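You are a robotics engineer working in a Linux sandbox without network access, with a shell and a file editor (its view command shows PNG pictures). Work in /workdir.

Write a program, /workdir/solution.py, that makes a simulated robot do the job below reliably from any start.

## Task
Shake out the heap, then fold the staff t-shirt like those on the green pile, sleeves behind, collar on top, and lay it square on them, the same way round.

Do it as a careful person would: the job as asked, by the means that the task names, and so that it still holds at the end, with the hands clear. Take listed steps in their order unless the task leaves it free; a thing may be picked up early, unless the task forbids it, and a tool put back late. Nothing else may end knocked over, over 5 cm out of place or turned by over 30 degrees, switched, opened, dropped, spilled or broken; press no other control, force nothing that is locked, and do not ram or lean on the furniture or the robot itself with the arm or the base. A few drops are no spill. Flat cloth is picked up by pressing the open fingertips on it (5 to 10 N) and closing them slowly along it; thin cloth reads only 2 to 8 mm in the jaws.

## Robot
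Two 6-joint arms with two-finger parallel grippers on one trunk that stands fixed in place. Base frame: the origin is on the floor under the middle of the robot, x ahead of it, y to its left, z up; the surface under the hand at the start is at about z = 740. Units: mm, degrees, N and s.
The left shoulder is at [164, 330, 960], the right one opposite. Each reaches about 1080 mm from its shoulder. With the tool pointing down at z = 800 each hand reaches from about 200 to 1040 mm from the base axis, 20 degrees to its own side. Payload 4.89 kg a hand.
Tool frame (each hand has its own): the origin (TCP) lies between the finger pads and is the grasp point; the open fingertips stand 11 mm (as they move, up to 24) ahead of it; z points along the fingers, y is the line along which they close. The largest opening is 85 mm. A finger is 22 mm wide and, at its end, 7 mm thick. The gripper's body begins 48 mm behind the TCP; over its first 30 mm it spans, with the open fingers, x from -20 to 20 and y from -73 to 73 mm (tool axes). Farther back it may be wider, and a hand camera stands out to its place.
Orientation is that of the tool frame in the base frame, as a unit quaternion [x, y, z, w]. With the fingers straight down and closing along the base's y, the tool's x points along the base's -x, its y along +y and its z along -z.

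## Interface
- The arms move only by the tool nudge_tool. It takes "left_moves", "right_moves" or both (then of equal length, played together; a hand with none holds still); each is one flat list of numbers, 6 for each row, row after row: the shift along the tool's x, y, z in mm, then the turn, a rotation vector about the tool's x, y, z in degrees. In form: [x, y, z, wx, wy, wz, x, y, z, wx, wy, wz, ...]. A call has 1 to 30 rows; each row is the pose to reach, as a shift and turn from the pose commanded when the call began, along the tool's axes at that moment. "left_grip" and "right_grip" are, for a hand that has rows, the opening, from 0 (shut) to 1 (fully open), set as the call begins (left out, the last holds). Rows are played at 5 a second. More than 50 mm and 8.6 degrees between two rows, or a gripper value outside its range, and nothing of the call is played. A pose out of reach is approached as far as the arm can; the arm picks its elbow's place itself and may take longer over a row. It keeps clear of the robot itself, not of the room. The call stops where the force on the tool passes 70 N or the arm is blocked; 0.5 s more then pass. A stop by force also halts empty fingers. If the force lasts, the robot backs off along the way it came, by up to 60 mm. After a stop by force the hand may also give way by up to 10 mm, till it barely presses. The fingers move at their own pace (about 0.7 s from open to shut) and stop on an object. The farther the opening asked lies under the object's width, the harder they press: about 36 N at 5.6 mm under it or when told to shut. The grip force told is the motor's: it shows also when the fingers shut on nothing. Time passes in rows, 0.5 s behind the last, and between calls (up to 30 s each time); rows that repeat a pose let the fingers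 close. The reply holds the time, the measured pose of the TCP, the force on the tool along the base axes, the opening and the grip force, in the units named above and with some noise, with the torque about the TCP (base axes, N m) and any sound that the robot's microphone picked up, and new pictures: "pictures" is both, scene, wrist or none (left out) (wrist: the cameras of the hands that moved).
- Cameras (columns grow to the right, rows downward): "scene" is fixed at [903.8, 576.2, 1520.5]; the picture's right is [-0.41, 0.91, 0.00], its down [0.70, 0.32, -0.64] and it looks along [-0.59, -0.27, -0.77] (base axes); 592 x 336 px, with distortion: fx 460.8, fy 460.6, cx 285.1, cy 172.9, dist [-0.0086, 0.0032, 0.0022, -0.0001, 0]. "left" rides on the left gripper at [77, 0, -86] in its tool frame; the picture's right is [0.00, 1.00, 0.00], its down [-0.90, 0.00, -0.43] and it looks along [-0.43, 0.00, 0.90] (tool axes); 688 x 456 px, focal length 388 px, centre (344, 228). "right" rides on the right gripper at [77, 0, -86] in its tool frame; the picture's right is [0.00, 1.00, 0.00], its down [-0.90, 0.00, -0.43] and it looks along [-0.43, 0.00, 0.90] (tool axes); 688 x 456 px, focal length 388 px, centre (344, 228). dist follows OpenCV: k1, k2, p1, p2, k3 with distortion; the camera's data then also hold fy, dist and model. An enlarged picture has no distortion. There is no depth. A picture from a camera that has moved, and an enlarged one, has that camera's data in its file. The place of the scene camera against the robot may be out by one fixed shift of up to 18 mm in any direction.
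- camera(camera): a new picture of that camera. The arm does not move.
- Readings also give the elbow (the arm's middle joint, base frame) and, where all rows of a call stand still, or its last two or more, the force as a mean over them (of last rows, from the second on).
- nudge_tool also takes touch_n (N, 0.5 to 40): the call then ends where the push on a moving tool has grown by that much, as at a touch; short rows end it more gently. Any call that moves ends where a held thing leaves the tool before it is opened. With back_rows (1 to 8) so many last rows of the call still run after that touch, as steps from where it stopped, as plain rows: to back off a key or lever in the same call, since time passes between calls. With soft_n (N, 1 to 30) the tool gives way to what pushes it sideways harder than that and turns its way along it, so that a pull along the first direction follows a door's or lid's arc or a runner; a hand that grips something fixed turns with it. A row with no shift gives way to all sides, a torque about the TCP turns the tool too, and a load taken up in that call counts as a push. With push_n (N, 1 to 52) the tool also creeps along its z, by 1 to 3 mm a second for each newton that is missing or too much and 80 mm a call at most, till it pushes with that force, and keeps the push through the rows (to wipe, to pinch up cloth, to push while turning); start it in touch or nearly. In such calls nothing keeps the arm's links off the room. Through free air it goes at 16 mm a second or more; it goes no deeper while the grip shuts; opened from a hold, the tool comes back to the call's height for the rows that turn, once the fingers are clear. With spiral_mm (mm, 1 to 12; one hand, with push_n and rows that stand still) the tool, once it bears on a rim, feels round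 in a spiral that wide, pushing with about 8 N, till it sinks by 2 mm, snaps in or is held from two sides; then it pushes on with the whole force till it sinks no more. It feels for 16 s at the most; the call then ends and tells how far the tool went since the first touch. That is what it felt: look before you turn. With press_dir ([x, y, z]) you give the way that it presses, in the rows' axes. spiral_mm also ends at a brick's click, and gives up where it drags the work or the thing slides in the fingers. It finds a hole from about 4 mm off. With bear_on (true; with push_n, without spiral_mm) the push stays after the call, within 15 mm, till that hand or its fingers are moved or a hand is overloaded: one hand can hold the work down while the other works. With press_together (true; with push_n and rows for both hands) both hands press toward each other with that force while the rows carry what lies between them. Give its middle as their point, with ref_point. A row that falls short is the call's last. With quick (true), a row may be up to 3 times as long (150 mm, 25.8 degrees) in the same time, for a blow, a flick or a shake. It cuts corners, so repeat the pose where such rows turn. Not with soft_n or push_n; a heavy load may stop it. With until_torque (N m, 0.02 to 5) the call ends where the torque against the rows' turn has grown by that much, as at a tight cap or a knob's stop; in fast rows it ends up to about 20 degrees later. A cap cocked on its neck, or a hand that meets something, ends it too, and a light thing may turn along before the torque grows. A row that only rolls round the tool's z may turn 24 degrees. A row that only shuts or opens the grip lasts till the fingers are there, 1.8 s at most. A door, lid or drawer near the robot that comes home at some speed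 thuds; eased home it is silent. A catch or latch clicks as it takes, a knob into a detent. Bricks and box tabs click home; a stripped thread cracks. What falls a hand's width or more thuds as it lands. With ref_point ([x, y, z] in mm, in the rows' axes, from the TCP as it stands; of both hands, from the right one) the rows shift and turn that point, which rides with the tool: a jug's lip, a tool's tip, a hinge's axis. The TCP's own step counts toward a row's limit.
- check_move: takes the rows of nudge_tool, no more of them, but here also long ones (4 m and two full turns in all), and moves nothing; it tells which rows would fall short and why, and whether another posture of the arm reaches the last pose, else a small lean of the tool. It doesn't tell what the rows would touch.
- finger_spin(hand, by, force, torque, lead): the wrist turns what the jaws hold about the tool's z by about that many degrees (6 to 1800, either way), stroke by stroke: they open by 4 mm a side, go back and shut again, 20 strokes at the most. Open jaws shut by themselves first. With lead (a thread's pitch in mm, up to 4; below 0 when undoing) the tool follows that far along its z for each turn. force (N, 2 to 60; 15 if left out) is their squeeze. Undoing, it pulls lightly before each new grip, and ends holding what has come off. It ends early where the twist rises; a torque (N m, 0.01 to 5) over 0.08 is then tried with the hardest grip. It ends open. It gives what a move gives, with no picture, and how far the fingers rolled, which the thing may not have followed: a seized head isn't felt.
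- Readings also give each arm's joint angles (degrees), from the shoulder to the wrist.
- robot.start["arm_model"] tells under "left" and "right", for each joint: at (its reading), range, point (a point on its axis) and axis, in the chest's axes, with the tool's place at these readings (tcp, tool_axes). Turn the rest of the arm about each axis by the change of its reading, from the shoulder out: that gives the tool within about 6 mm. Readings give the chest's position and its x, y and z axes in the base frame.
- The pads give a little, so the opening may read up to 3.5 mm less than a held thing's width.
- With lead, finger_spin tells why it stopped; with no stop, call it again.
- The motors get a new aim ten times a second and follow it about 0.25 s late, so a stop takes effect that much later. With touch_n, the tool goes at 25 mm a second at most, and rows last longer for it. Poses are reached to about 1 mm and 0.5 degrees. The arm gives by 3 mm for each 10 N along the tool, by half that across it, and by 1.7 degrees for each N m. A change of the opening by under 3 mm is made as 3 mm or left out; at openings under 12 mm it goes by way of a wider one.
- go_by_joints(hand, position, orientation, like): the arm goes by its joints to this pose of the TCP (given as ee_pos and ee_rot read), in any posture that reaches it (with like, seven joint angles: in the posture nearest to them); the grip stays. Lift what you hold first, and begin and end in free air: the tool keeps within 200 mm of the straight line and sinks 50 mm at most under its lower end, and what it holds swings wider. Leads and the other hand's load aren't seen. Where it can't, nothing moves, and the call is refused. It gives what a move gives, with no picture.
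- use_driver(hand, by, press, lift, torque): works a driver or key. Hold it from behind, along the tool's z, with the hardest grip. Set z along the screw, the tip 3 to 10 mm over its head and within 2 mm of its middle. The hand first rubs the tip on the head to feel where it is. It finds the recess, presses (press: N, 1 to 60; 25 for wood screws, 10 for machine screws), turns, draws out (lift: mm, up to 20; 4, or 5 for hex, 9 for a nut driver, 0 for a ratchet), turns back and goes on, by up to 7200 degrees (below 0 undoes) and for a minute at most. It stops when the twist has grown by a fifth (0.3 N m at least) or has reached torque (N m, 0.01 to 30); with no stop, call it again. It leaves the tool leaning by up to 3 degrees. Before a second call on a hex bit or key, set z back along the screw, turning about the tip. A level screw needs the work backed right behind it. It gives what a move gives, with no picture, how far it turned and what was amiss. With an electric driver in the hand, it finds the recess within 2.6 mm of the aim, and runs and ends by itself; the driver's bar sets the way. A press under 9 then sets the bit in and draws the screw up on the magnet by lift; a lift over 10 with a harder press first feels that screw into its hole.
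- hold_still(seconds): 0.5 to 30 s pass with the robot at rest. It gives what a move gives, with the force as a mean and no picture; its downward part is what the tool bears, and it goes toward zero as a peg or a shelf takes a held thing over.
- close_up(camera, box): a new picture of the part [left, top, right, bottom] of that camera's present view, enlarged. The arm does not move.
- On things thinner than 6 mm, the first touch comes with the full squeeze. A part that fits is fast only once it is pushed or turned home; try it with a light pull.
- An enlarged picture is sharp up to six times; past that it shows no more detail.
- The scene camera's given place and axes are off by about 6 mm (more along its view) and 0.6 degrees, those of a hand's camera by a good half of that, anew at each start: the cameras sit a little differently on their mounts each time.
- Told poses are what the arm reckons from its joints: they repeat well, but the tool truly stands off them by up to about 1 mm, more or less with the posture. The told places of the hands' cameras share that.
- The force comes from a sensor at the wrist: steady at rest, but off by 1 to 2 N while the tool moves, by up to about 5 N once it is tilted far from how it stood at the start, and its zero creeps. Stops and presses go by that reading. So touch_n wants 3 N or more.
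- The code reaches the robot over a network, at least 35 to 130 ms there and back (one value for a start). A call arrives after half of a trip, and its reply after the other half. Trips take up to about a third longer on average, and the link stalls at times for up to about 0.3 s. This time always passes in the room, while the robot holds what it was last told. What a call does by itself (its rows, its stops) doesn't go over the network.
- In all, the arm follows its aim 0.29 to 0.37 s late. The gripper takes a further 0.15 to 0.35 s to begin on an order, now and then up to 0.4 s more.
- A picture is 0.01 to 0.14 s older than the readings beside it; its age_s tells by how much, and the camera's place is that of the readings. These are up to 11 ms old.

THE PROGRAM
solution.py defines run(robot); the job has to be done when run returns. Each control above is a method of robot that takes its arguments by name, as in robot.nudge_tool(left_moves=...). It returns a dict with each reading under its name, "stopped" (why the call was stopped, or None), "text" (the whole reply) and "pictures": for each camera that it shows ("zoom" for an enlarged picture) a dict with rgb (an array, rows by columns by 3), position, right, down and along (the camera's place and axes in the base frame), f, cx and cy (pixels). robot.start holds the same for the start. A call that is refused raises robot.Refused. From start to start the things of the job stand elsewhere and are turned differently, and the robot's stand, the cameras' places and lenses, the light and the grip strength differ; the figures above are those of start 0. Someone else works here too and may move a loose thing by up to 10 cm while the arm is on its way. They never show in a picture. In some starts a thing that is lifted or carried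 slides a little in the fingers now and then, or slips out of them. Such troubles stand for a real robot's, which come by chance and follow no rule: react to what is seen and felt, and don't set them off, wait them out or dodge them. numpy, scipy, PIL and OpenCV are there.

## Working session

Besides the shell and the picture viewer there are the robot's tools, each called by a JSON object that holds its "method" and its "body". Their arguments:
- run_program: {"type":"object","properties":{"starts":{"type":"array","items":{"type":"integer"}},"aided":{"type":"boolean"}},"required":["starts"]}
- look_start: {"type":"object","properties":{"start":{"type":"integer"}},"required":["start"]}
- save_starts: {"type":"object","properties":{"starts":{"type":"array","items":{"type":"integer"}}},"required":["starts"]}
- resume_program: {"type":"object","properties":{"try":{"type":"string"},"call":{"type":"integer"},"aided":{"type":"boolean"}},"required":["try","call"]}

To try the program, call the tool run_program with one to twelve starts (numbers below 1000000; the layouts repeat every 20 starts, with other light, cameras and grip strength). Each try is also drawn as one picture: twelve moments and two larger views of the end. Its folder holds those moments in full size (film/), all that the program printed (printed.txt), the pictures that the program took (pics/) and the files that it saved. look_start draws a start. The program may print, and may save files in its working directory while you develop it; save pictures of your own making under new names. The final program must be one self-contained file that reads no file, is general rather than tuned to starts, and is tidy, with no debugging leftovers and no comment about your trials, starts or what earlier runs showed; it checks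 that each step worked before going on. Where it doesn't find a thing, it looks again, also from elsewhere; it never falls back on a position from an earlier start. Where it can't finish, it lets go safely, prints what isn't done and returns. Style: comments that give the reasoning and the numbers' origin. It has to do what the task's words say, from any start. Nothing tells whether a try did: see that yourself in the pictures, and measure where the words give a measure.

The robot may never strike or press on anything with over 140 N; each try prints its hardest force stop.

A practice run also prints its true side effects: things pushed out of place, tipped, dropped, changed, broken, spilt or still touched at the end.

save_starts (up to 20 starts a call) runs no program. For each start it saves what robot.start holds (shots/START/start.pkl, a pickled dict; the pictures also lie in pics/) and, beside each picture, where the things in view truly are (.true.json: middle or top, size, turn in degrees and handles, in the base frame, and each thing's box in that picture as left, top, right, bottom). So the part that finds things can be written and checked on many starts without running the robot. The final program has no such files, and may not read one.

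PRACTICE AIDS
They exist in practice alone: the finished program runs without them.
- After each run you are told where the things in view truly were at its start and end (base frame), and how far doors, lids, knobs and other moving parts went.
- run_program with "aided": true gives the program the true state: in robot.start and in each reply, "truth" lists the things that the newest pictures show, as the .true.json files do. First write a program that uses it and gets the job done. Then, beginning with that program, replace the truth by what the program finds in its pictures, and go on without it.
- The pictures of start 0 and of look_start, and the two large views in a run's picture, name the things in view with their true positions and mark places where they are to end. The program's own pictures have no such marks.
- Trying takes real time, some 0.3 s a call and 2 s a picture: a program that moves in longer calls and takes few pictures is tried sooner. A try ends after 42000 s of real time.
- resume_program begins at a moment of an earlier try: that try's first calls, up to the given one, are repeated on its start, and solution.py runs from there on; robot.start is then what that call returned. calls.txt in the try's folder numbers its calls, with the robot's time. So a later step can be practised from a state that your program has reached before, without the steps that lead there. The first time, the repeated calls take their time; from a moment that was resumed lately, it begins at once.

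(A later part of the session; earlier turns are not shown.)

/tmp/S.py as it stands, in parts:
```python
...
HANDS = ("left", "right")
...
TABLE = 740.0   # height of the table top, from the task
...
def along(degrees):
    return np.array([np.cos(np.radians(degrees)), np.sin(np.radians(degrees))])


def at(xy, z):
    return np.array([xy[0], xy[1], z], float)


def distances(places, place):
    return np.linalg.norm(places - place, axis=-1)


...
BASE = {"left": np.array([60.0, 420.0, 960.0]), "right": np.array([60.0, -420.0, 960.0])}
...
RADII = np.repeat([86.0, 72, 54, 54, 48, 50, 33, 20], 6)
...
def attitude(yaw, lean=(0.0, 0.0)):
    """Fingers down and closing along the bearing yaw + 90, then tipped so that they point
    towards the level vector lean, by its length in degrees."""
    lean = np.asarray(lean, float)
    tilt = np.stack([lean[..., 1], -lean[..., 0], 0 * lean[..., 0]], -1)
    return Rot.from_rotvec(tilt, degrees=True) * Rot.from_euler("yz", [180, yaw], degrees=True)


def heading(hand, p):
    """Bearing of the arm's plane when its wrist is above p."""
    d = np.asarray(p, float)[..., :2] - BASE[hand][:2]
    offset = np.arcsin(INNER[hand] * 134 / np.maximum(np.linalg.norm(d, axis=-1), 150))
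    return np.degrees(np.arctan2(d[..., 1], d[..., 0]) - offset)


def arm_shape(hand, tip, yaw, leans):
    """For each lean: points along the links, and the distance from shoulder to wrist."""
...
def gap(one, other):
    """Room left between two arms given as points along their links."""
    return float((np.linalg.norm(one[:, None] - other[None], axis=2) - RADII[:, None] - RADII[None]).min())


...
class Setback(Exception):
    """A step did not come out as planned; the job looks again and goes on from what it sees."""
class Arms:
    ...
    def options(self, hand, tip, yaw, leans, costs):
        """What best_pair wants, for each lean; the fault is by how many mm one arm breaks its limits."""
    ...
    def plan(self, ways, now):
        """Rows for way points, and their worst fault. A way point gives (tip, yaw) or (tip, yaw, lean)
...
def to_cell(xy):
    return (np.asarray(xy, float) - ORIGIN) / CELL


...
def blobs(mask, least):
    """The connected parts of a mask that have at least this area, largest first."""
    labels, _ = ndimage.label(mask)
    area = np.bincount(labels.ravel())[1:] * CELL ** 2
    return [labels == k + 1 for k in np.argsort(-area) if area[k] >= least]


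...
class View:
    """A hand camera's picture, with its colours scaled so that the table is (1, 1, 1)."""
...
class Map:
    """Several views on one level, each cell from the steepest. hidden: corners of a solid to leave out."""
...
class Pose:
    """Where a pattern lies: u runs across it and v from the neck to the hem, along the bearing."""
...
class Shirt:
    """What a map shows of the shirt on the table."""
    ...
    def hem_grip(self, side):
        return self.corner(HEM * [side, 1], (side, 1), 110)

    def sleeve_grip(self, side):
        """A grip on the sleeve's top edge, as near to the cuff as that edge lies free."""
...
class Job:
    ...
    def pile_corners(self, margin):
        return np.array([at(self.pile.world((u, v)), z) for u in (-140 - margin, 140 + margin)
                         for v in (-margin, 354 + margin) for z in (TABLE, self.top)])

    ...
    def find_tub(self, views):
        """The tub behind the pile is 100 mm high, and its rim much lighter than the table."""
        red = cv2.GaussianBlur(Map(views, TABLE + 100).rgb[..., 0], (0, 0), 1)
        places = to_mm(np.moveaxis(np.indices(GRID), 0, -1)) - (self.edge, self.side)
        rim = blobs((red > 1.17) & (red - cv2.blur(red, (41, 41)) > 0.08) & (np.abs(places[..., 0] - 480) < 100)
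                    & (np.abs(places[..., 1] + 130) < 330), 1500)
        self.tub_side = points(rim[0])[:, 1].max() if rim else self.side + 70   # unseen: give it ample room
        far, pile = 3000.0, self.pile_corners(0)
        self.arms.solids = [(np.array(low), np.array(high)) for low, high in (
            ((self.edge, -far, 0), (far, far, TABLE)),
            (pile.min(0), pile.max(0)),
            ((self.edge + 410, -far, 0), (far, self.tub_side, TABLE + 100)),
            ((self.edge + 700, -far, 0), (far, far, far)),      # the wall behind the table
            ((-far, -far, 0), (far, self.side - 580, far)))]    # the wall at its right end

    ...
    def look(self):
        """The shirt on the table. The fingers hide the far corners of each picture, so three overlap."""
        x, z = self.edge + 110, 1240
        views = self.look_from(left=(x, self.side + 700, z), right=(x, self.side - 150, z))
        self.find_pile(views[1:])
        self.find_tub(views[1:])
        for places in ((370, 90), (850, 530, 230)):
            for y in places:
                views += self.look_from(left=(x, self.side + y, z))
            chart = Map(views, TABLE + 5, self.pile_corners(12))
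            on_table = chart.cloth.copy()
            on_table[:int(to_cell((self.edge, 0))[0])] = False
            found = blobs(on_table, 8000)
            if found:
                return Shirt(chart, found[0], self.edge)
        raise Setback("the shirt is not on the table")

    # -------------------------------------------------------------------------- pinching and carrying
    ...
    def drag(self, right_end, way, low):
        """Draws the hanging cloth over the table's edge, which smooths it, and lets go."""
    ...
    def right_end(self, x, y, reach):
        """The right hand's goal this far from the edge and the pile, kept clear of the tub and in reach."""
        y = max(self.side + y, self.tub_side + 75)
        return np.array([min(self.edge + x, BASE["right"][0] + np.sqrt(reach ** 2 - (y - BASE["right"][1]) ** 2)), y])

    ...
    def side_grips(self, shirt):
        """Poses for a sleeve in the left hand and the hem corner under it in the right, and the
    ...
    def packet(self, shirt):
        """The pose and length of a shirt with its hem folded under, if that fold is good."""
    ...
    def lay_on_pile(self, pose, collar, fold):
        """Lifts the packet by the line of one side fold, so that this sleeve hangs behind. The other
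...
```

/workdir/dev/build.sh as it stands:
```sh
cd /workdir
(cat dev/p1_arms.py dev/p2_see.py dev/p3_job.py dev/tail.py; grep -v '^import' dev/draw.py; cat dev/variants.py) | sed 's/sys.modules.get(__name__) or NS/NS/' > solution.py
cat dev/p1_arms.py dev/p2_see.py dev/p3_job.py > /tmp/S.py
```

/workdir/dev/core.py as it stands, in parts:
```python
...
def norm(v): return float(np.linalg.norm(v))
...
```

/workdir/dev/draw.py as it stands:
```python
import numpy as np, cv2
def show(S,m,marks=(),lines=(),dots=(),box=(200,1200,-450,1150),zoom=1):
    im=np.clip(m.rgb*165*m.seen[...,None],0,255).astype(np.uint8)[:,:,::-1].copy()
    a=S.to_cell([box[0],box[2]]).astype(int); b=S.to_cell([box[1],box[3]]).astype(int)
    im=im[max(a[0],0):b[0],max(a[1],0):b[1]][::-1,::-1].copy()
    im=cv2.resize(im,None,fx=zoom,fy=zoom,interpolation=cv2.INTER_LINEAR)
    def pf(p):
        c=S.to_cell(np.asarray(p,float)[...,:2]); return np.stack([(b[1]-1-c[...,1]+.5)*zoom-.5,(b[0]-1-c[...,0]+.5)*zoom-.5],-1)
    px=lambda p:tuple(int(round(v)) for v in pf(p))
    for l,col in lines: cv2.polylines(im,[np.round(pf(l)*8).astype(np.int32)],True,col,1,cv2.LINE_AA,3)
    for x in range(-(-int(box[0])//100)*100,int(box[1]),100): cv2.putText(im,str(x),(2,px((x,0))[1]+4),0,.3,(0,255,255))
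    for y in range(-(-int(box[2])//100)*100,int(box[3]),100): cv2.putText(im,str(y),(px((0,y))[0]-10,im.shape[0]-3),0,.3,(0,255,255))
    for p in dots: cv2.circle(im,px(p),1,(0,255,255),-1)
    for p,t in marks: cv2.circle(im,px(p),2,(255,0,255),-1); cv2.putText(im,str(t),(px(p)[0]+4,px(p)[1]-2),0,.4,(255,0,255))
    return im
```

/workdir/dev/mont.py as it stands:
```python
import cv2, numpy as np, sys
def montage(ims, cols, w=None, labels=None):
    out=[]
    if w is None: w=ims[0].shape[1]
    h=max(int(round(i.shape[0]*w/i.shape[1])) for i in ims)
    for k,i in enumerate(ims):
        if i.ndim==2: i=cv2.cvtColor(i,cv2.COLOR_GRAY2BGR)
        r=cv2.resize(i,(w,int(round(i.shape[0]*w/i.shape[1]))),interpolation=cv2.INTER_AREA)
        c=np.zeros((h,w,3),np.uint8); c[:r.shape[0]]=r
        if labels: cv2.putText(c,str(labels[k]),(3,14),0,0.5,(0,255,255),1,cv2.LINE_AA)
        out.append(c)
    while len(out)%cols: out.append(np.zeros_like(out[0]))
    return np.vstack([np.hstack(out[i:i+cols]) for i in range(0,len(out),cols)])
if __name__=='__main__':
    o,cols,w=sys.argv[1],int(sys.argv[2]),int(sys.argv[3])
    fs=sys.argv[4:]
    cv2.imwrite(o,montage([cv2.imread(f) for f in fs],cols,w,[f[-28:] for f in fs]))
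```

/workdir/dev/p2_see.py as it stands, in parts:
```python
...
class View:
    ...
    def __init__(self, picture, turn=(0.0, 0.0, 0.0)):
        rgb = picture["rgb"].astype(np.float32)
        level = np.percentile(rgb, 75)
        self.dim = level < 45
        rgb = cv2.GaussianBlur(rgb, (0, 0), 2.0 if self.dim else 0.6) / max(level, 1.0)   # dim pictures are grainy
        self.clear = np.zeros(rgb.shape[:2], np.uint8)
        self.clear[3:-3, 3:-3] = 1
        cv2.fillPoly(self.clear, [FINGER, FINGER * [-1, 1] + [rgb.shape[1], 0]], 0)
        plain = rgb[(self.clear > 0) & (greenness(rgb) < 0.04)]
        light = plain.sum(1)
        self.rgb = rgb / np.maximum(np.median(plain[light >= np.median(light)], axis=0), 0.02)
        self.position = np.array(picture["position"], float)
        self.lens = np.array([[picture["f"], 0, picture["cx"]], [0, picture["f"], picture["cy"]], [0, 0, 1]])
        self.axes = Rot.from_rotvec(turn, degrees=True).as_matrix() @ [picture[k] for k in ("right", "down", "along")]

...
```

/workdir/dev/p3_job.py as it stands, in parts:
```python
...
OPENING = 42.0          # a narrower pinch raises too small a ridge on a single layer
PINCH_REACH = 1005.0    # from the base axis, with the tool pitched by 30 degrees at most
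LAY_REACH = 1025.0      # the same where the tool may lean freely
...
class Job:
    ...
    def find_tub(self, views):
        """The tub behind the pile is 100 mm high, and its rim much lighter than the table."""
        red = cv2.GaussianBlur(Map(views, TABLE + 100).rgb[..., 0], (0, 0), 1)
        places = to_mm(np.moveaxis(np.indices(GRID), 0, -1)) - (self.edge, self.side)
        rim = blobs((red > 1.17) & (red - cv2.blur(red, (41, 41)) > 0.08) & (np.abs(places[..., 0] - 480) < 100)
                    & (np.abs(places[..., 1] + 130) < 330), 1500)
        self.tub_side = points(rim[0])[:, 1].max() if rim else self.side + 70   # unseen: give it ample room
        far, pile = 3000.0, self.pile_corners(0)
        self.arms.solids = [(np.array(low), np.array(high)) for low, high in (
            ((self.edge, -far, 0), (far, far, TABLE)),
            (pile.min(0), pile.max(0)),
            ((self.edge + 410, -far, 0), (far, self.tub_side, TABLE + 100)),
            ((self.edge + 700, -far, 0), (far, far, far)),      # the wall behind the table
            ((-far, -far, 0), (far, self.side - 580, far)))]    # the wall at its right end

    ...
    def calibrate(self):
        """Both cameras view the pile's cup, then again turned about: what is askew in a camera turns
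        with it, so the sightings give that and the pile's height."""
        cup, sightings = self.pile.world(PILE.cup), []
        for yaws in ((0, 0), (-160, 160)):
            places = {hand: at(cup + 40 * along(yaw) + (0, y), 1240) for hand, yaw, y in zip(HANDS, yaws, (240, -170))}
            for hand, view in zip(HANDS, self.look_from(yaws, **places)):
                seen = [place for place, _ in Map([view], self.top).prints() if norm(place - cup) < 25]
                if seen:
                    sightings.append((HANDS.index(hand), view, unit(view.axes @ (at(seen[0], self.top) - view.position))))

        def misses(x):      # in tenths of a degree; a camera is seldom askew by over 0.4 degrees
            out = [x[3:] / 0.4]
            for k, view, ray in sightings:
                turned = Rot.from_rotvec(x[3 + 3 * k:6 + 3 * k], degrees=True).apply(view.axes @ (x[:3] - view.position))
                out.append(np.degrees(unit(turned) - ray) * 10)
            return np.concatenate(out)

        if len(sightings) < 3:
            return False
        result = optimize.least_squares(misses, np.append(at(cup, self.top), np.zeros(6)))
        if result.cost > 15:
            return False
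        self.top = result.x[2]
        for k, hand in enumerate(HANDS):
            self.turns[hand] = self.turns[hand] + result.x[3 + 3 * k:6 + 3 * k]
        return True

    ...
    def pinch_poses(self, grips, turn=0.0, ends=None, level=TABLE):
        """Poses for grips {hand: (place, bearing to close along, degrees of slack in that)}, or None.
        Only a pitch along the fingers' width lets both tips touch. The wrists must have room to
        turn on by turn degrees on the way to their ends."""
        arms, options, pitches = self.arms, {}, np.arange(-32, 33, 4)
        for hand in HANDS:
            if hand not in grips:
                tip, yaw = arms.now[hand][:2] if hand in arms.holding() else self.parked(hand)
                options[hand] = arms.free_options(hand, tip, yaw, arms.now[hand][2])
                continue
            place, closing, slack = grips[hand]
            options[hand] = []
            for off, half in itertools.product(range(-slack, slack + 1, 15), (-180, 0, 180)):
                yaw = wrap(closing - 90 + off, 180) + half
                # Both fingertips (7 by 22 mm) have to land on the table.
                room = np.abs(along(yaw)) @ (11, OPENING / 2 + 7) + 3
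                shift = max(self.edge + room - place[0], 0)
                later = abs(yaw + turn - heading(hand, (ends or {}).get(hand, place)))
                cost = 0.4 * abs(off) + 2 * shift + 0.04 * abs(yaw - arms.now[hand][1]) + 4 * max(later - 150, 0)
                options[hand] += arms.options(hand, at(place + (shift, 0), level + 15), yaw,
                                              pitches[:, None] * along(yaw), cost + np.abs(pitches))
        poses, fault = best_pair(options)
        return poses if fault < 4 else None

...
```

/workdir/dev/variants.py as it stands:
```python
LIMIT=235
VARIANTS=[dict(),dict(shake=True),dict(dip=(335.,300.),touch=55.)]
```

View /tmp/m.png

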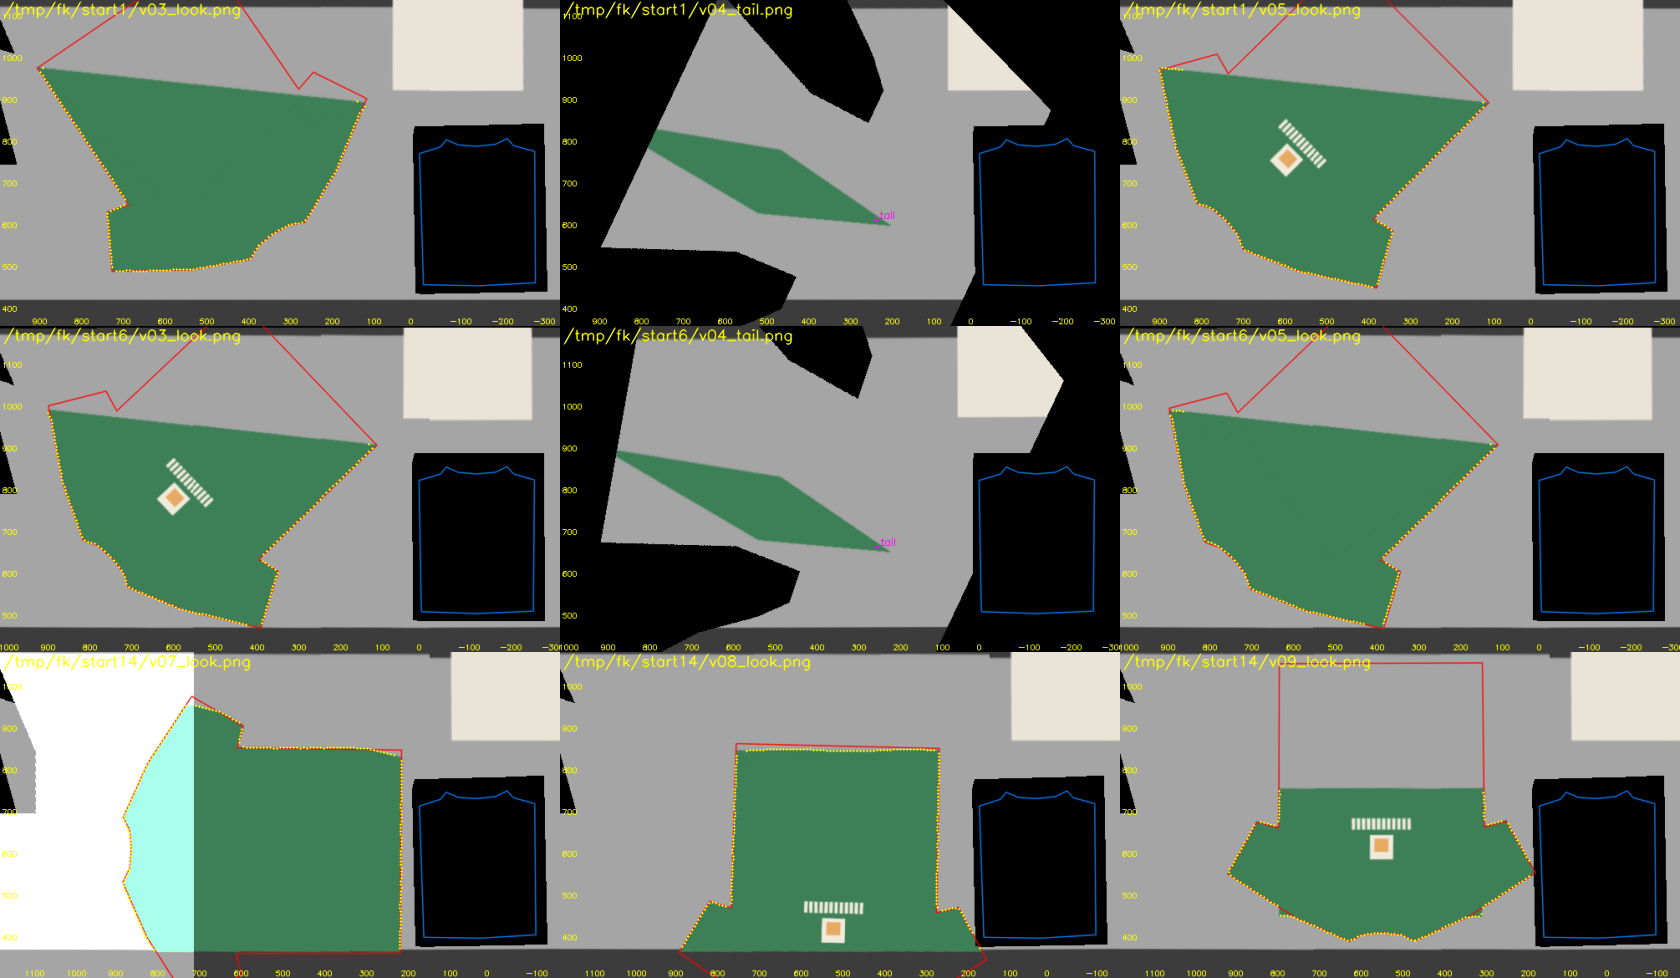

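```bash
cd /workdir; cat > dev/replay.py <<'E'
"""rebuild Job and Shirt of the k-th 'look' of a log.pkl (with the present code in /tmp/S.py)"""
import pickle, sys, numpy as np, cv2
sys.path[:0]=['/tmp','/workdir/dev']
import S
from draw import show
class R:
    start=pickle.load(open('/workdir/shots/0/start.pkl','rb'))
def pic(e): return dict(e[3],rgb=cv2.imdecode(e[4],1))
def load(d):
    return pickle.load(open(d+'/log.pkl','rb'))
def job_at(log,st):
    j=S.Job(R); j.edge=st['edge']; j.top=st['top']; j.pile=S.Pose(*st['pile']); j.turns=st['turns']; j.steps=list(st['steps']); j.arms.now=st['now']
    for h in S.HANDS:
        e=[e for e in log if e[1]==h][0]
        if hasattr(j,'whites'): j.whites[h]=S.View(pic(e)).white
    j.tub_side=st['tub']; j.set_solids()
    return j
def views_at(j,log,st,count):
    es=[e for e in log if e[2]<=st['n'] and e[0]==''][-count:]
    return [S.View(pic(e),j.turns[e[1]],*([j.whites[e[1]]] if hasattr(j,'whites') else [])) for e in es],es
def look(d,k,count=4):
    log,states=load(d); st=[s for s in states if s['tag']=='look'][k]; j=job_at(log,st); views,es=views_at(j,log,st,count)
    return j,j.shirt_in(views),es
E
python - <<'E'
s=open('/workdir/dev/p3_job.py').read()
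s=s.replace("""   # unseen: give it ample room
        far, pile""","""   # unseen: give it ample room
        self.set_solids()

    def set_solids(self):
        far, pile""")
s=s.replace("""            chart = Map(views, TABLE + 5, self.pile_corners(12))
            on_table = chart.cloth.copy()
            on_table[:int(to_cell((self.edge, 0))[0])] = False
            found = blobs(on_table, 8000)
            if found:
                return Shirt(chart, found[0], self.edge)
        raise Setback("the shirt is not on the table")
""","""            if shirt := self.shirt_in(views):
                return shirt
        raise Setback("the shirt is not on the table")

    def shirt_in(self, views):
        chart = Map(views, TABLE + 5, self.pile_corners(12))
        on_table = chart.cloth.copy()
        on_table[:int(to_cell((self.edge, 0))[0])] = False
        found = blobs(on_table, 8000)
        return Shirt(chart, found[0], self.edge) if found else None
""")
open('/workdir/dev/p3_job.py','w').write(s)
E
sh dev/build.sh; cat > /tmp/d.py <<'E'
import sys; sys.path.insert(0,'/workdir/dev')
from replay import *
bp=S.best_pair
def spy(o):
    r=bp(o); print('   best',{h:(np.round(r[0][h][0]),round(r[0][h][1]),np.round(r[0][h][2])) for h in S.HANDS},r[1],[round(min(x[1] for x in o[h])) for h in S.HANDS]); return r
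S.best_pair=spy
for d,k in (('/tmp/fk/start1',2),('/tmp/fk/start6',1)):
    j,sh,_=look(d,k)
    for side in (1,-1): print(side,sh.sleeve_grip(side),sh.hem_grip(side),sh.found((side*200,280),(side*290,660)))
    print(j.side_grips(sh))
j,sh,_=look('/tmp/fk/start14',5); p=j.packet(sh)
try: j.lay_on_pile(*p)
except S.Setback as e: print(e)
E
python /tmp/d.py
python - <<'E'
import cv2,glob,numpy as np
for d in ('013_start0','006_start0'):
  for c in ('left','right'):
    out=[]
    for f in sorted(glob.glob(f'/workdir/runs/{d}/pics/*{c}.png'))[:14]:
        im=cv2.imread(f).reshape(-1,3).astype(float); g=(im[:,1]-im[:,[0,2]].max(1))/(im.sum(1)+10); p=im[g<.04]; l=p.sum(1); out.append(np.median(p[l>=np.median(l)],0).astype(int).tolist())
    print(d,c,out)
E
```

```text
1 (array([469.08768897, 396.93892727]), 119.81650844518512) (array([882.0156826 , 141.17044981]), 195.78417222736914) 296
-1 (array([956.84004038, 884.37004076]), -36.73965941776001) None 0
   best {'left': (array([469., 397., 755.]), 30, array([0., 0.])), 'right': (array([882., 141., 755.]), -29, array([ 28., -16.]))} 37.202988094954435 [0, 2]
None
1 (array([490.71266556, 405.5687574 ]), 121.72565822206155) (array([896.56778023, 143.31879425]), 194.2952738394288) 288
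-1 (array([936.0494786 , 866.37589949]), 10.606753519771587) None 0
   best {'left': (array([491., 406., 755.]), 2, array([0., 0.])), 'right': (array([897., 143., 755.]), 59, array([14., 24.]))} 13.173898319503962 [0, 4]
None
packet: length 365, collar 1, skew -0.2, waviness 0.7
   best {'left': (array([477., 406., 755.]), 0, array([16.,  0.])), 'right': (array([741., 406., 755.]), 195, array([31.,  8.]))} 66.01825665964571 [0, 66]
   best {'left': (array([741., 406., 755.]), -165, array([-0., -0.])), 'right': (array([477., 406., 755.]), 0, array([12.,  0.]))} 35.469031936174105 [0, 19]
the packet is out of reach
013_start0 left [[167, 169, 164], [134, 135, 131], [140, 144, 142], [118, 123, 122], [138, 143, 141], [141, 145, 144], [159, 161, 158], [153, 156, 154], [144, 146, 143], [162, 165, 162], [164, 166, 162], [109, 122, 127], [142, 147, 144], [154, 155, 152]]
013_start0 right [[120, 139, 158], [138, 149, 161], [102, 113, 122], [127, 139, 150], [116, 125, 135], [154, 164, 174], [145, 155, 165], [114, 124, 133], [114, 123, 131], [143, 152, 162], [108, 118, 125], [157, 165, 176], [153, 165, 177]]
006_start0 left [[170, 171, 166], [164, 167, 163], [168, 169, 165], [149, 150, 146], [229, 248, 252], [152, 158, 156], [154, 161, 159], [158, 161, 157], [145, 153, 153], [145, 151, 150], [145, 147, 143], [143, 149, 147], [164, 166, 162]]
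006_start0 right [[126, 134, 142], [141, 153, 165], [122, 130, 138], [123, 132, 140], [140, 150, 161], [133, 142, 151], [138, 150, 162], [116, 125, 135], [133, 142, 152]]
```

```bash
cd /workdir; python dev/mont.py /tmp/m.png 3 600 shots/14/pics/000_scene.png shots/14/pics/000_left.png shots/14/pics/000_right.png shots/7/pics/000_scene.png shots/7/pics/000_left.png shots/7/pics/000_right.png shots/6/pics/000_scene.png shots/6/pics/000_left.png shots/6/pics/000_right.png; ls runs; ls runs/013_start0
```

```text
002_start1
003_start0
004_start1
004_start14
004_start6
004_start7
005_start0
005_start1
005_start6
005_start7
006_start0
006_start1
006_start12
006_start14
006_start15
006_start18
006_start2
006_start4
006_start5
006_start6
006_start7
006_start9
009_start0
010_start0
011_start0
012_start0
013_start0
calls.txt
film
film.png
log.pkl
log.txt
pics
printed.txt
solution.py
v01_long.png
v02_hem.png
v03_final.png
```

View /tmp/m.png

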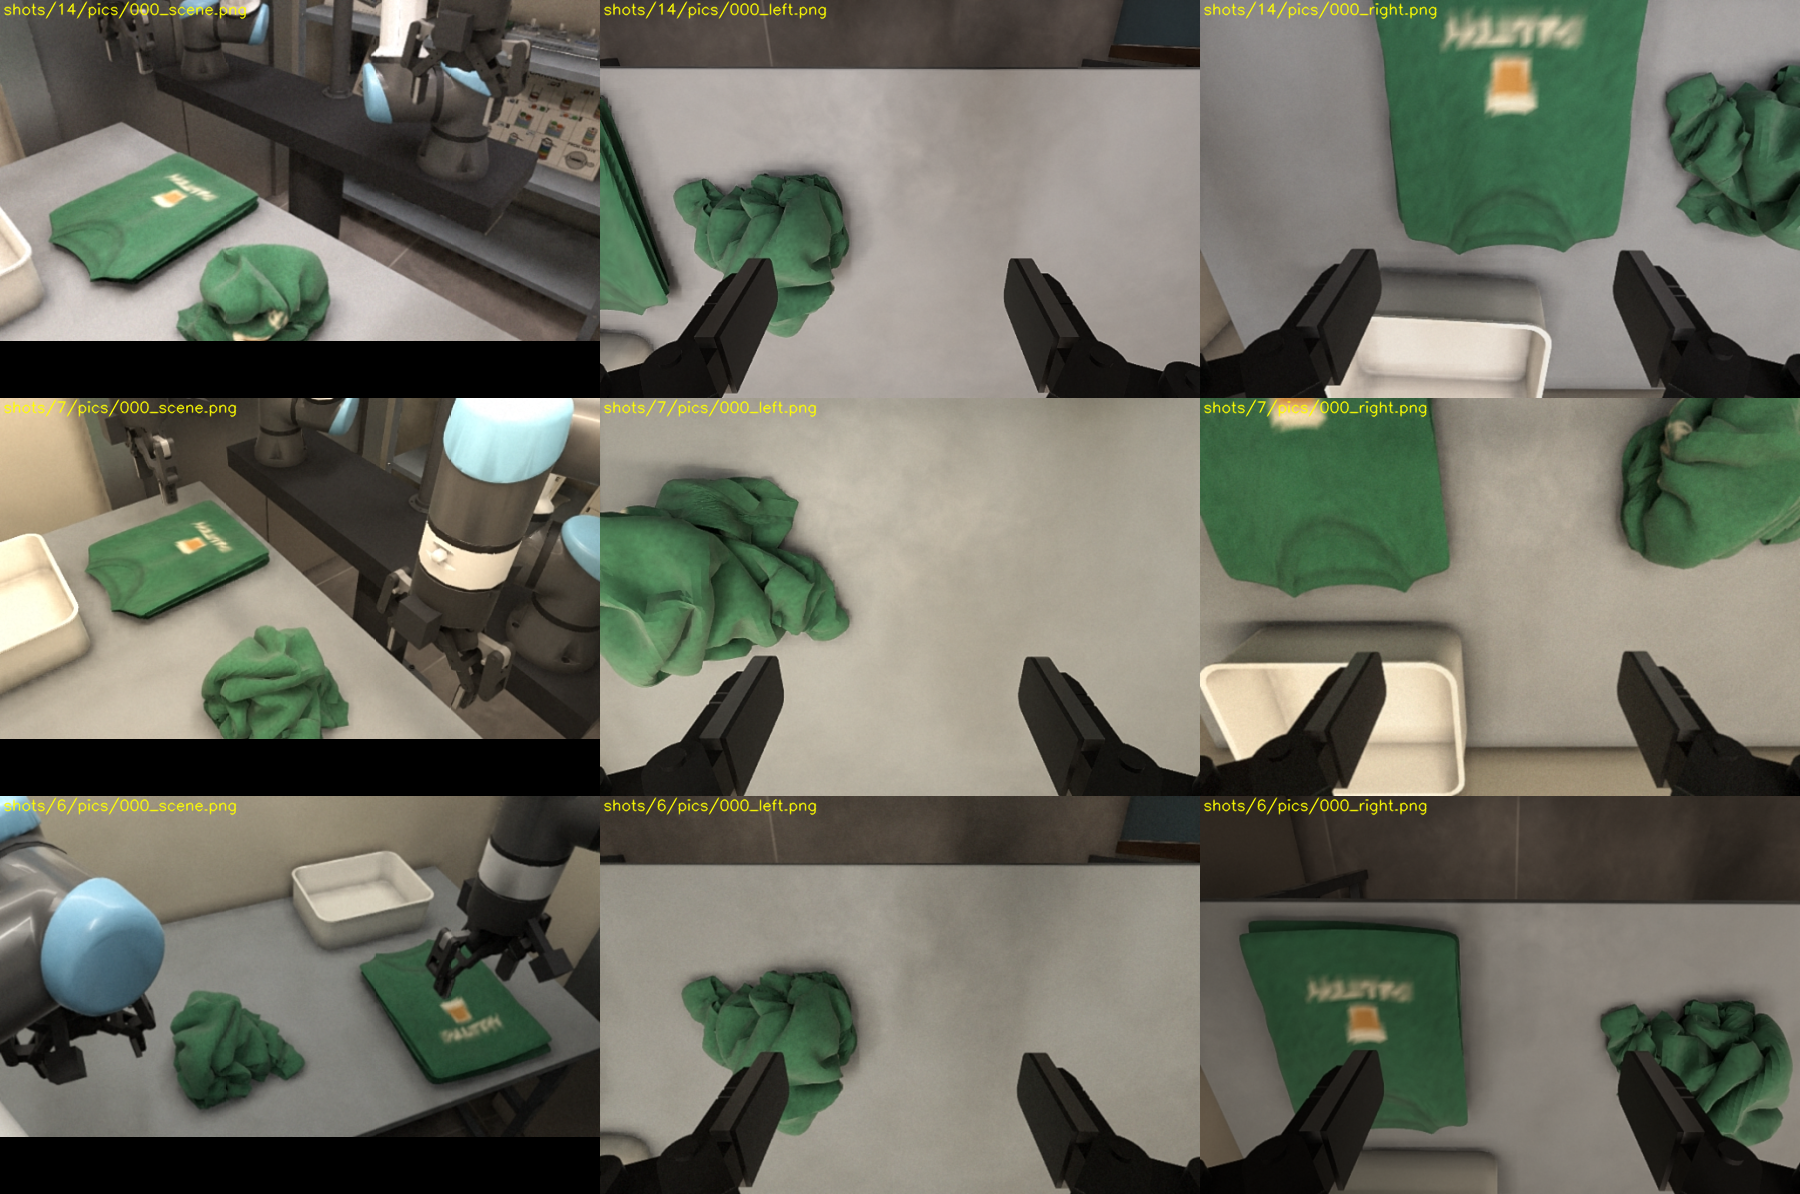

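```bash
cd /workdir; cat > /tmp/d.py <<'E'
import sys; sys.path.insert(0,'/workdir/dev')
from replay import *
j,sh,_=look('/tmp/fk/start14',5)
np.set_printoptions(linewidth=200,suppress=True)
P=np.arange(-44,45,4)
for L,Rr in (((741,406),(477,406)),((477,406),(741,406))):
  res=[]
  ol=[o for yaw in (-195,-180,-165,-150,-30,-15,0,15,30,150,165,180,195) for o in j.arms.options('left',S.at(L,755),yaw,P[:,None]*S.along(yaw),np.abs(P))]
  orr=[o for yaw in (-180,-165,-150,-30,-15,0,15,30,150,165,180,195,210) for o in j.arms.options('right',S.at(Rr,755),yaw,P[:,None]*S.along(yaw),np.abs(P))]
  for a in ol:
    if a[1]>4: continue
    for b in orr:
        if b[1]>30: continue
        res.append((max(a[1],b[1],25-S.gap(a[3],b[3])),a[0]+b[0],round(S.gap(a[3],b[3])),round(b[1]),a[2][1],a[2][2].round(),b[2][1],b[2][2].round()))
  res.sort(key=lambda r:r[0]*5+r[1])
  for r in res[:12]: print(r)
  print()
for yaw in (0,15,30): print(yaw,S.arm_shape('right',S.at((477,406),755),yaw,P[:,None]*S.along(yaw))[1].round())
E
python /tmp/d.py
```

```text
(np.float64(18.21389664336624), np.float64(99.0694832168312), 52, 18, -150, array([-0., -0.]), 30, array([7., 4.]))
(np.float64(18.21389664336624), np.float64(99.0694832168312), 52, 18, -150, array([-0., -0.]), 210, array([7., 4.]))
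(np.float64(18.21389664336624), np.float64(99.0694832168312), 52, 18, -30, array([ 0., -0.]), 30, array([7., 4.]))
(np.float64(18.21389664336624), np.float64(99.0694832168312), 52, 18, -30, array([ 0., -0.]), 210, array([7., 4.]))
(np.float64(18.21389664336624), np.float64(99.0694832168312), 52, 18, -15, array([ 0., -0.]), 30, array([7., 4.]))
(np.float64(18.21389664336624), np.float64(99.0694832168312), 52, 18, -15, array([ 0., -0.]), 210, array([7., 4.]))
(np.float64(18.21389664336624), np.float64(99.0694832168312), 52, 18, 0, array([0., 0.]), 30, array([7., 4.]))
(np.float64(18.21389664336624), np.float64(99.0694832168312), 52, 18, 0, array([0., 0.]), 210, array([7., 4.]))
(np.float64(18.21389664336624), np.float64(99.0694832168312), 52, 18, 15, array([0., 0.]), 30, array([7., 4.]))
(np.float64(18.21389664336624), np.float64(99.0694832168312), 52, 18, 15, array([0., 0.]), 210, array([7., 4.]))
(np.float64(18.21389664336624), np.float64(99.0694832168312), 52, 18, 30, array([0., 0.]), 30, array([7., 4.]))
(np.float64(18.21389664336624), np.float64(99.0694832168312), 52, 18, 30, array([0., 0.]), 210, array([7., 4.]))

(np.float64(22.520483677815378), np.float64(156.6024183890769), 35, 23, -150, array([-0., -0.]), 210, array([38., 22.]))
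(np.float64(22.520483677815378), np.float64(156.6024183890769), 35, 23, -30, array([ 0., -0.]), 210, array([38., 22.]))
(np.float64(22.520483677815378), np.float64(156.6024183890769), 35, 23, -15, array([ 0., -0.]), 210, array([38., 22.]))
(np.float64(22.520483677815378), np.float64(156.6024183890769), 35, 23, 0, array([0., 0.]), 210, array([38., 22.]))
(np.float64(22.520483677815378), np.float64(156.6024183890769), 35, 23, 15, array([0., 0.]), 210, array([38., 22.]))
(np.float64(22.520483677815378), np.float64(156.6024183890769), 35, 23, 30, array([0., 0.]), 210, array([38., 22.]))
(np.float64(22.520483677815378), np.float64(156.6024183890769), 19, 23, 150, array([-0.,  0.]), 210, array([38., 22.]))
(np.float64(22.520483677815378), np.float64(156.6024183890769), 22, 23, 165, array([-0.,  0.]), 210, array([38., 22.]))
(np.float64(22.520483677815378), np.float64(156.6024183890769), 33, 23, 180, array([-0.,  0.]), 210, array([38., 22.]))
(np.float64(22.520483677815378), np.float64(160.6024183890769), 39, 23, -150, array([3., 2.]), 210, array([38., 22.]))
(np.float64(22.520483677815378), np.float64(160.6024183890769), 33, 23, -150, array([-3., -2.]), 210, array([38., 22.]))
(np.float64(22.520483677815378), np.float64(160.6024183890769), 22, 23, -30, array([-3.,  2.]), 210, array([38., 22.]))

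0 [931. 920. 908. 897. 887. 876. 866. 855. 846. 836. 827. 818. 809. 801. 794. 786. 780. 774. 769. 764. 761. 758. 756.]
15 [972. 958. 944. 929. 915. 900. 886. 872. 858. 844. 831. 818. 805. 793. 781. 771. 760. 751. 743. 736. 730. 725. 722.]
30 [1004.  987.  971.  954.  937.  919.  902.  885.  868.  851.  834.  818.  802.  787.  772.  758.  745.  733.  722.  713.  705.  698.  693.]
```

```bash
cd /workdir; python - <<'E'
s=open('/workdir/dev/p3_job.py').read()
s=s.replace("((-far, -far, 0), (far, self.side - 580, far)))]","((self.edge - 100, -far, 0), (far, self.side - 580, far)))]")
s=s.replace("np.arange(-32, 33, 4)","np.arange(-44, 45, 4)")
s=s.replace("cost + np.abs(pitches))","cost + np.abs(pitches) + 2 * np.maximum(np.abs(pitches) - 32, 0))")
s=s.replace("PINCH_REACH = 1005.0    # from the base axis, with the tool pitched by 30 degrees at most","PINCH_REACH = 990.0     # from the base axis, with the tool pitched by 30 degrees")
s=s.replace("""        for yaws in ((0, 0), (-160, 160)):
            places = {hand: at(cup + 40 * along(yaw) + (0, y), 1240) for hand, yaw, y in zip(HANDS, yaws, (240, -170))}
""","""        for yaws in ((0, 0), (-160, 160)):
            places = {hand: at(cup + 40 * along(yaw) + (0, y), 1225) for hand, yaw, y in zip(HANDS, yaws, (250, -150))}
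""")
open('/workdir/dev/p3_job.py','w').write(s)
s=open('/workdir/dev/p2_see.py').read()
s=s.replace("""        self.rgb = rgb / np.maximum(np.median(plain[light >= np.median(light)], axis=0), 0.02)
""","""        table = light >= max(np.median(light), 0.6 * np.percentile(light, 92))     # the floor is far darker
        self.rgb = rgb / np.maximum(np.median(plain[table], axis=0), 0.02)
""")
open('/workdir/dev/p2_see.py','w').write(s)
E
sh dev/build.sh; (python dev/world.py 0 1 6 13 7  > /tmp/a.txt 2>&1 & python dev/world.py 0 14 15 18 11 > /tmp/b.txt 2>&1; wait); cat /tmp/a.txt /tmp/b.txt
```

```text
== 1 t=401 cpu=16 ['shake_out', 'shake_out', 'shake_out', 'shake_out', 'shake_out', 'shake_out', 'shake_out', 'shake_out', 'shake_out', 'shake_out', 'shake_out', 'time up']
== 6 t=123 cpu=6 ['shake_out', 'lay_by_side', 'lay_by_hem', 'fold_hem_under', 'packet: length 364, collar 1, skew -0.2, waviness 0.9', 'order 1 fault 0 leaning 9', 'order -1 fault 1 leaning 1', 'lay_on_pile']
   final [(array([130., 345.]), array([148., 350.])), (array([131.,  73.]), array([148.,  87.]))]
    ['REACH 808'] left [ 673.  126. 1249.] t1
    ['REACH 808'] left [ 673.  126. 1249.] t1
== 13 t=193 cpu=9 ['shake_out', 'shake_out', 'shake_out', 'lay_by_side', 'lay_by_hem', 'fold_hem_under', 'packet: length 363, collar 0, skew 0.3, waviness 0.0', 'order -1 fault 2 leaning 1', 'lay_on_pile']
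   final [(array([130., 344.]), array([146., 349.])), (array([130.,  73.]), array([147.,  87.]))]
== 7 t=126 cpu=7 ['shake_out', 'lay_by_side', 'lay_by_hem', 'fold_hem_under', 'packet: length 363, collar 1, skew 0.3, waviness 0.0', 'order 1 fault 1 leaning 7', 'order -1 fault 2 leaning 6', 'lay_on_pile']
   final [(array([130., 343.]), array([147., 349.])), (array([130.,  71.]), array([147.,  88.]))]
    ['Q6 173'] right [ 393. -363. 1249.] t3
    ['Q6 173'] right [ 393. -363. 1249.] t3
== 14 t=402 cpu=24 ['shake_out', 'shake_out', 'lay_by_side', 'lay_by_hem', 'fold_hem_under', 'packet: length 365, collar 0, skew -0.4, waviness 0.6', 'Setback: the packet is out of reach', 'packet: length 365, collar 0, skew -0.4, waviness 0.6', 'Setback: the packet is out of reach', 'packet: length 365, collar 0, skew -0.4, waviness 0.6', 'Setback: the packet is out of reach', 'shake_out', 'lay_by_side', 'lay_by_hem', 'fold_hem_under', 'packet: length 365, collar 0, skew -0.2, waviness 0.8', 'Setback: the packet is out of reach', 'packet: length 365, collar 0, skew -0.2, waviness 0.8', 'Setback: the packet is out of reach', 'packet: length 365, collar 0, skew -0.2, waviness 0.8', 'Setback: the packet is out of reach', 'shake_out', 'lay_by_side', 'lay_by_hem', 'fold_hem_under', 'packet: length 365, collar 1, skew 0.0, waviness 0.5', 'Setback: the packet is out of reach', 'packet: length 365, collar 1, skew 0.0, waviness 0.5', 'Setback: the packet is out of reach', 'packet: length 365, collar 1, skew 0.0, waviness 0.5', 'Setback: the packet is out of reach', 'time up']
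    GAP -27 row 0/18 t118
    GAP -27 row 0/18 t348
== 15 t=157 cpu=8 ['shake_out', 'shake_out', 'lay_by_side', 'lay_by_hem', 'fold_hem_under', 'packet: length 363, collar 1, skew -0.1, waviness 0.5', 'order 1 fault 1 leaning 3', 'order -1 fault 0 leaning 1', 'lay_on_pile']
   final [(array([130., 344.]), array([147., 349.])), (array([130.,  72.]), array([147.,  87.]))]
== 18 t=125 cpu=7 ['shake_out', 'lay_by_side', 'lay_by_hem', 'fold_hem_under', 'packet: length 363, collar 1, skew 0.2, waviness 0.6', 'order 1 fault 0 leaning 8', 'order -1 fault 0 leaning 3', 'lay_on_pile']
   final [(array([130., 345.]), array([147., 350.])), (array([131.,  72.]), array([148.,  88.]))]
== 11 t=123 cpu=6 ['shake_out', 'lay_by_side', 'lay_by_hem', 'fold_hem_under', 'packet: length 361, collar 1, skew 0.1, waviness 0.0', 'order 1 fault 0 leaning 4', 'order -1 fault 4 leaning 3', 'lay_on_pile']
   final [(array([130.,  72.]), array([147.,  88.])), (array([130., 342.]), array([147., 348.]))]
```

```bash
cd /workdir; cat > /tmp/d.py <<'E'
import sys; sys.path.insert(0,'/workdir/dev')
from replay import *
np.set_printoptions(linewidth=200,suppress=True)
def detail(j,hand,tip,yaw,lean):
    shape,st=S.arm_shape(hand,np.array(tip,float),yaw,np.array([lean],float)); w=shape[:,29]
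    print('   ',hand,'stretch',st.round(),'wrist dist',S.distances(w[:,:2],S.BASE[hand][:2]).round(),'q6',(yaw-S.heading(hand,w)).round(),[(int((S.BULK-S.distances(shape,shape.clip(lo,hi))).max()),int((S.BULK-S.distances(shape,shape.clip(lo,hi))).argmax())) for lo,hi in j.arms.solids])
bp=S.best_pair
def spy(o):
    r=bp(o); print('   best',{h:(np.round(r[0][h][0]),round(r[0][h][1]),np.round(r[0][h][2])) for h in S.HANDS},r[1],[round(min(x[1] for x in o[h])) for h in S.HANDS])
    for h in S.HANDS: detail(j,h,*r[0][h])
    return r
S.best_pair=spy
for d,k in (('/tmp/fk/start1',2),('/tmp/fk/start13',1)):
    j,sh,_=look(d,k)
    for side in (1,-1): print(side,sh.sleeve_grip(side),sh.hem_grip(side),sh.found((side*200,280),(side*290,660)))
    print(j.side_grips(sh))
j,sh,_=look('/tmp/fk/start14',5); p=j.packet(sh)
try: j.lay_on_pile(*p)
except S.Setback as e: print(e)
E
python /tmp/d.py; grep -B3 -A3 't=11[6-9]' /tmp/fk/start14/log.txt | cut -c1-200
```

```text
1 (array([467.06705334, 396.97485658]), 119.9244162624428) (array([879.96748573, 141.15676657]), 195.9146545263038) 296
-1 (array([954.7369275 , 884.44748144]), -37.07550362756808) None 0
   best {'left': (array([467., 397., 755.]), 30, array([0., 0.])), 'right': (array([880., 141., 755.]), -29, array([ 35., -19.]))} 28.828078464344003 [0, 2]
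    left stretch [292.] wrist dist [408.] q6 [14.] [(-29, 41), (-333, 47), (-446, 35), (-604, 29), (-821, 0)]
    right stretch [827.] wrist dist [930.] q6 [-65.] [(-7, 47), (-102, 16), (-60, 35), (-246, 35), (-346, 1)]
None
1 (array([853.2223803 , 169.47497031]), 192.54254669021532) None 0
-1 (array([487.56924236, 726.75908904]), 52.99680268278419) (array([940.48048646, 902.16621917]), -25.63935936231863) 336
   best {'left': (array([489., 727., 755.]), 158, array([-0.,  0.])), 'right': (array([940., 902., 755.]), 64, array([19., 40.]))} 532.2123363260077 [0, 531]
    left stretch [415.] wrist dist [527.] q6 [108.] [(-29, 41), (-387, 0), (-648, 47), (-562, 47), (-803, 0)]
    right stretch [1329.] wrist dist [1406.] q6 [15.] [(1, 47), (-101, 13), (-260, 15), (-201, 17), (-364, 1)]
None
packet: length 365, collar 0, skew -0.4, waviness 0.6
   best {'left': (array([478., 406., 755.]), 0, array([20.,  0.])), 'right': (array([741., 406., 755.]), 195, array([35.,  9.]))} 55.908637167568486 [0, 44]
    left stretch [204.] wrist dist [327.] q6 [-22.] [(-28, 41), (-190, 35), (-410, 35), (-572, 35), (-632, 0)]
    right stretch [854.] wrist dist [948.] q6 [147.] [(-26, 41), (-94, 17), (-156, 17), (-283, 47), (-200, 2)]
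   best {'left': (array([741., 406., 755.]), -165, array([8., 2.])), 'right': (array([478., 406., 755.]), -15, array([19., -5.]))} 34.007470967689954 [0, 0]
    left stretch [534.] wrist dist [646.] q6 [-175.] [(-28, 41), (-188, 35), (-272, 35), (-222, 47), (-629, 1)]
    right stretch [802.] wrist dist [911.] q6 [-75.] [(-28, 41), (-182, 16), (-352, 17), (-559, 17), (-232, 1)]
the packet is out of reach
[81 pinch 8] t=111.0 real=6 l:[383, 240, 801] L0 F[0.0, 0.0, 0.0] w42.0 r:[790, 228, 804] L20 F[0.0, 0.0, 0.0] w42.0
[82 pinch 3] t=112.2 real=6 l:[383, 240, 762] L0 F[0.0, 0.0, 0.0] w42.0 r:[790, 228, 764] L20 F[0.0, 0.0, 0.0] w42.0
[83 pinch 8] t=114.4 real=6 l:[383, 240, 802] L0 F[0.0, 0.0, 0.0] w3.0 r:[790, 228, 804] L20 F[0.0, 0.0, 0.0] w3.0
[84 hang 12] t=117.4 real=6 l:[326, 715, 1403] L20 F[0.0, 0.0, 0.0] w3.0 r:[311, 287, 1398] L42 F[0.0, 0.0, 0.0] w3.0
[85 hang 19] t=118.4 real=6 l:[325, 722, 1403] L18 F[0.0, 0.0, 0.0] w3.0 r:[311, 279, 1398] L41 F[0.0, 0.0, 0.0] w3.0
     touch []
[87 drag 18] t=122.6 real=6 l:[828, 706, 789] L0 F[0.0, 0.0, 0.0] w3.0 r:[815, 273, 783] L42 F[0.0, 0.0, 0.0] w3.0
[88 release 6] t=124.4 real=6 l:[828, 706, 889] L0 F[0.0, 0.0, 0.0] w40.0 r:[815, 273, 883] L42 F[0.0, 0.0, 0.0] w40.0
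```

```bash
cd /workdir; cat > /tmp/d.py <<'E'
import sys; sys.path.insert(0,'/workdir/dev')
from replay import *
import core
np.set_printoptions(linewidth=200,suppress=True)
log,states=load('/tmp/fk/start14')
st=[s for s in states if s['tag']=='hang' and s['n']>80][0]; j=job_at(log,st)
j.grasp=(90,{h:j.arms.now[h][1] for h in S.HANDS})
def mv(*ways,**k):
    rows,f=j.arms.plan(ways,j.arms.now); print('fault',f)
    for r in [j.arms.now]+rows:
        sh=[S.arm_shape(h,r[h][0],r[h][1],np.array([r[h][2]]))[0][0] for h in S.HANDS]
        P=[(r[h][0]-24*S.attitude(*r[h][1:]).apply(S.UP),S.attitude(*r[h][1:])) for h in S.HANDS]
        D=np.linalg.norm(sh[0][:,None]-sh[1][None],axis=2)-S.RADII[:,None]-S.RADII[None]
        print([(r[h][0].round().tolist(),round(r[h][1]),r[h][2].round().tolist()) for h in S.HANDS],round(S.gap(*sh)),np.array(np.unravel_index(D.argmin(),D.shape))//6,round(core.gap(*P)))
    sys.exit()
j.arms.move=mv
j.drag(j.right_end(560,100,S.LAY_REACH+15),90,25)
E
python /tmp/d.py
```

```text
fault 1.493758033782001
[([319.0, 719.0, 1380.0], -78, [-15.0, -9.0]), ([319.0, 293.0, 1380.0], -23, [20.0, 35.0])] 55 [0 6] 55
[([319.0, 717.0, 1303.0], -78, [-8.0, 6.0]), ([319.0, 291.0, 1303.0], -23, [13.0, 22.0])] -27 [0 7] -27
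[([319.0, 714.0, 1226.0], -78, [0.0, 20.0]), ([319.0, 289.0, 1226.0], -23, [5.0, 9.0])] 48 [0 7] 49
[([319.0, 712.0, 1149.0], -78, [0.0, 20.0]), ([319.0, 287.0, 1149.0], -23, [0.0, 0.0])] 45 [0 7] 44
[([319.0, 710.0, 1072.0], -78, [0.0, 20.0]), ([319.0, 285.0, 1072.0], -23, [-10.0, 0.0])] 42 [0 7] 37
[([319.0, 708.0, 995.0], -78, [-5.0, 19.0]), ([319.0, 283.0, 995.0], -23, [-20.0, 0.0])] 37 [0 7] 35
[([319.0, 706.0, 918.0], -78, [-10.0, 17.0]), ([319.0, 281.0, 918.0], -23, [-30.0, 0.0])] 43 [0 7] 44
[([354.0, 706.0, 884.0], -78, [-5.0, 9.0]), ([354.0, 281.0, 884.0], -23, [-20.0, 0.0])] 52 [0 7] 48
[([389.0, 706.0, 849.0], -78, [0.0, 0.0]), ([389.0, 281.0, 849.0], -23, [-10.0, 0.0])] 59 [0 7] 59
[([424.0, 706.0, 815.0], -78, [0.0, 0.0]), ([424.0, 281.0, 815.0], -23, [0.0, 0.0])] 80 [0 7] 80
[([479.0, 706.0, 811.0], -78, [0.0, 0.0]), ([479.0, 281.0, 811.0], -23, [0.0, 0.0])] 136 [0 3] 134
[([534.0, 706.0, 806.0], -78, [0.0, 0.0]), ([534.0, 281.0, 806.0], -23, [0.0, 0.0])] 170 [0 3] 170
[([589.0, 706.0, 802.0], -78, [0.0, 0.0]), ([589.0, 281.0, 802.0], -23, [2.0, 3.0])] 207 [0 3] 207
[([644.0, 706.0, 798.0], -78, [0.0, 0.0]), ([644.0, 281.0, 798.0], -23, [3.0, 6.0])] 243 [0 3] 241
[([699.0, 706.0, 794.0], -78, [0.0, 0.0]), ([699.0, 281.0, 794.0], -23, [5.0, 9.0])] 245 [0 0] 243
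[([754.0, 706.0, 789.0], -78, [0.0, 0.0]), ([754.0, 281.0, 789.0], -23, [15.0, 12.0])] 246 [0 0] 245
[([808.0, 706.0, 785.0], -78, [0.0, 0.0]), ([808.0, 281.0, 785.0], -23, [26.0, 15.0])] 244 [0 0] 243
[([818.0, 706.0, 775.0], -78, [0.0, 0.0]), ([818.0, 281.0, 775.0], -23, [31.0, 18.0])] 245 [0 0] 245
[([828.0, 706.0, 765.0], -78, [0.0, 0.0]), ([828.0, 281.0, 765.0], -23, [36.0, 21.0])] 245 [0 0] 244
```

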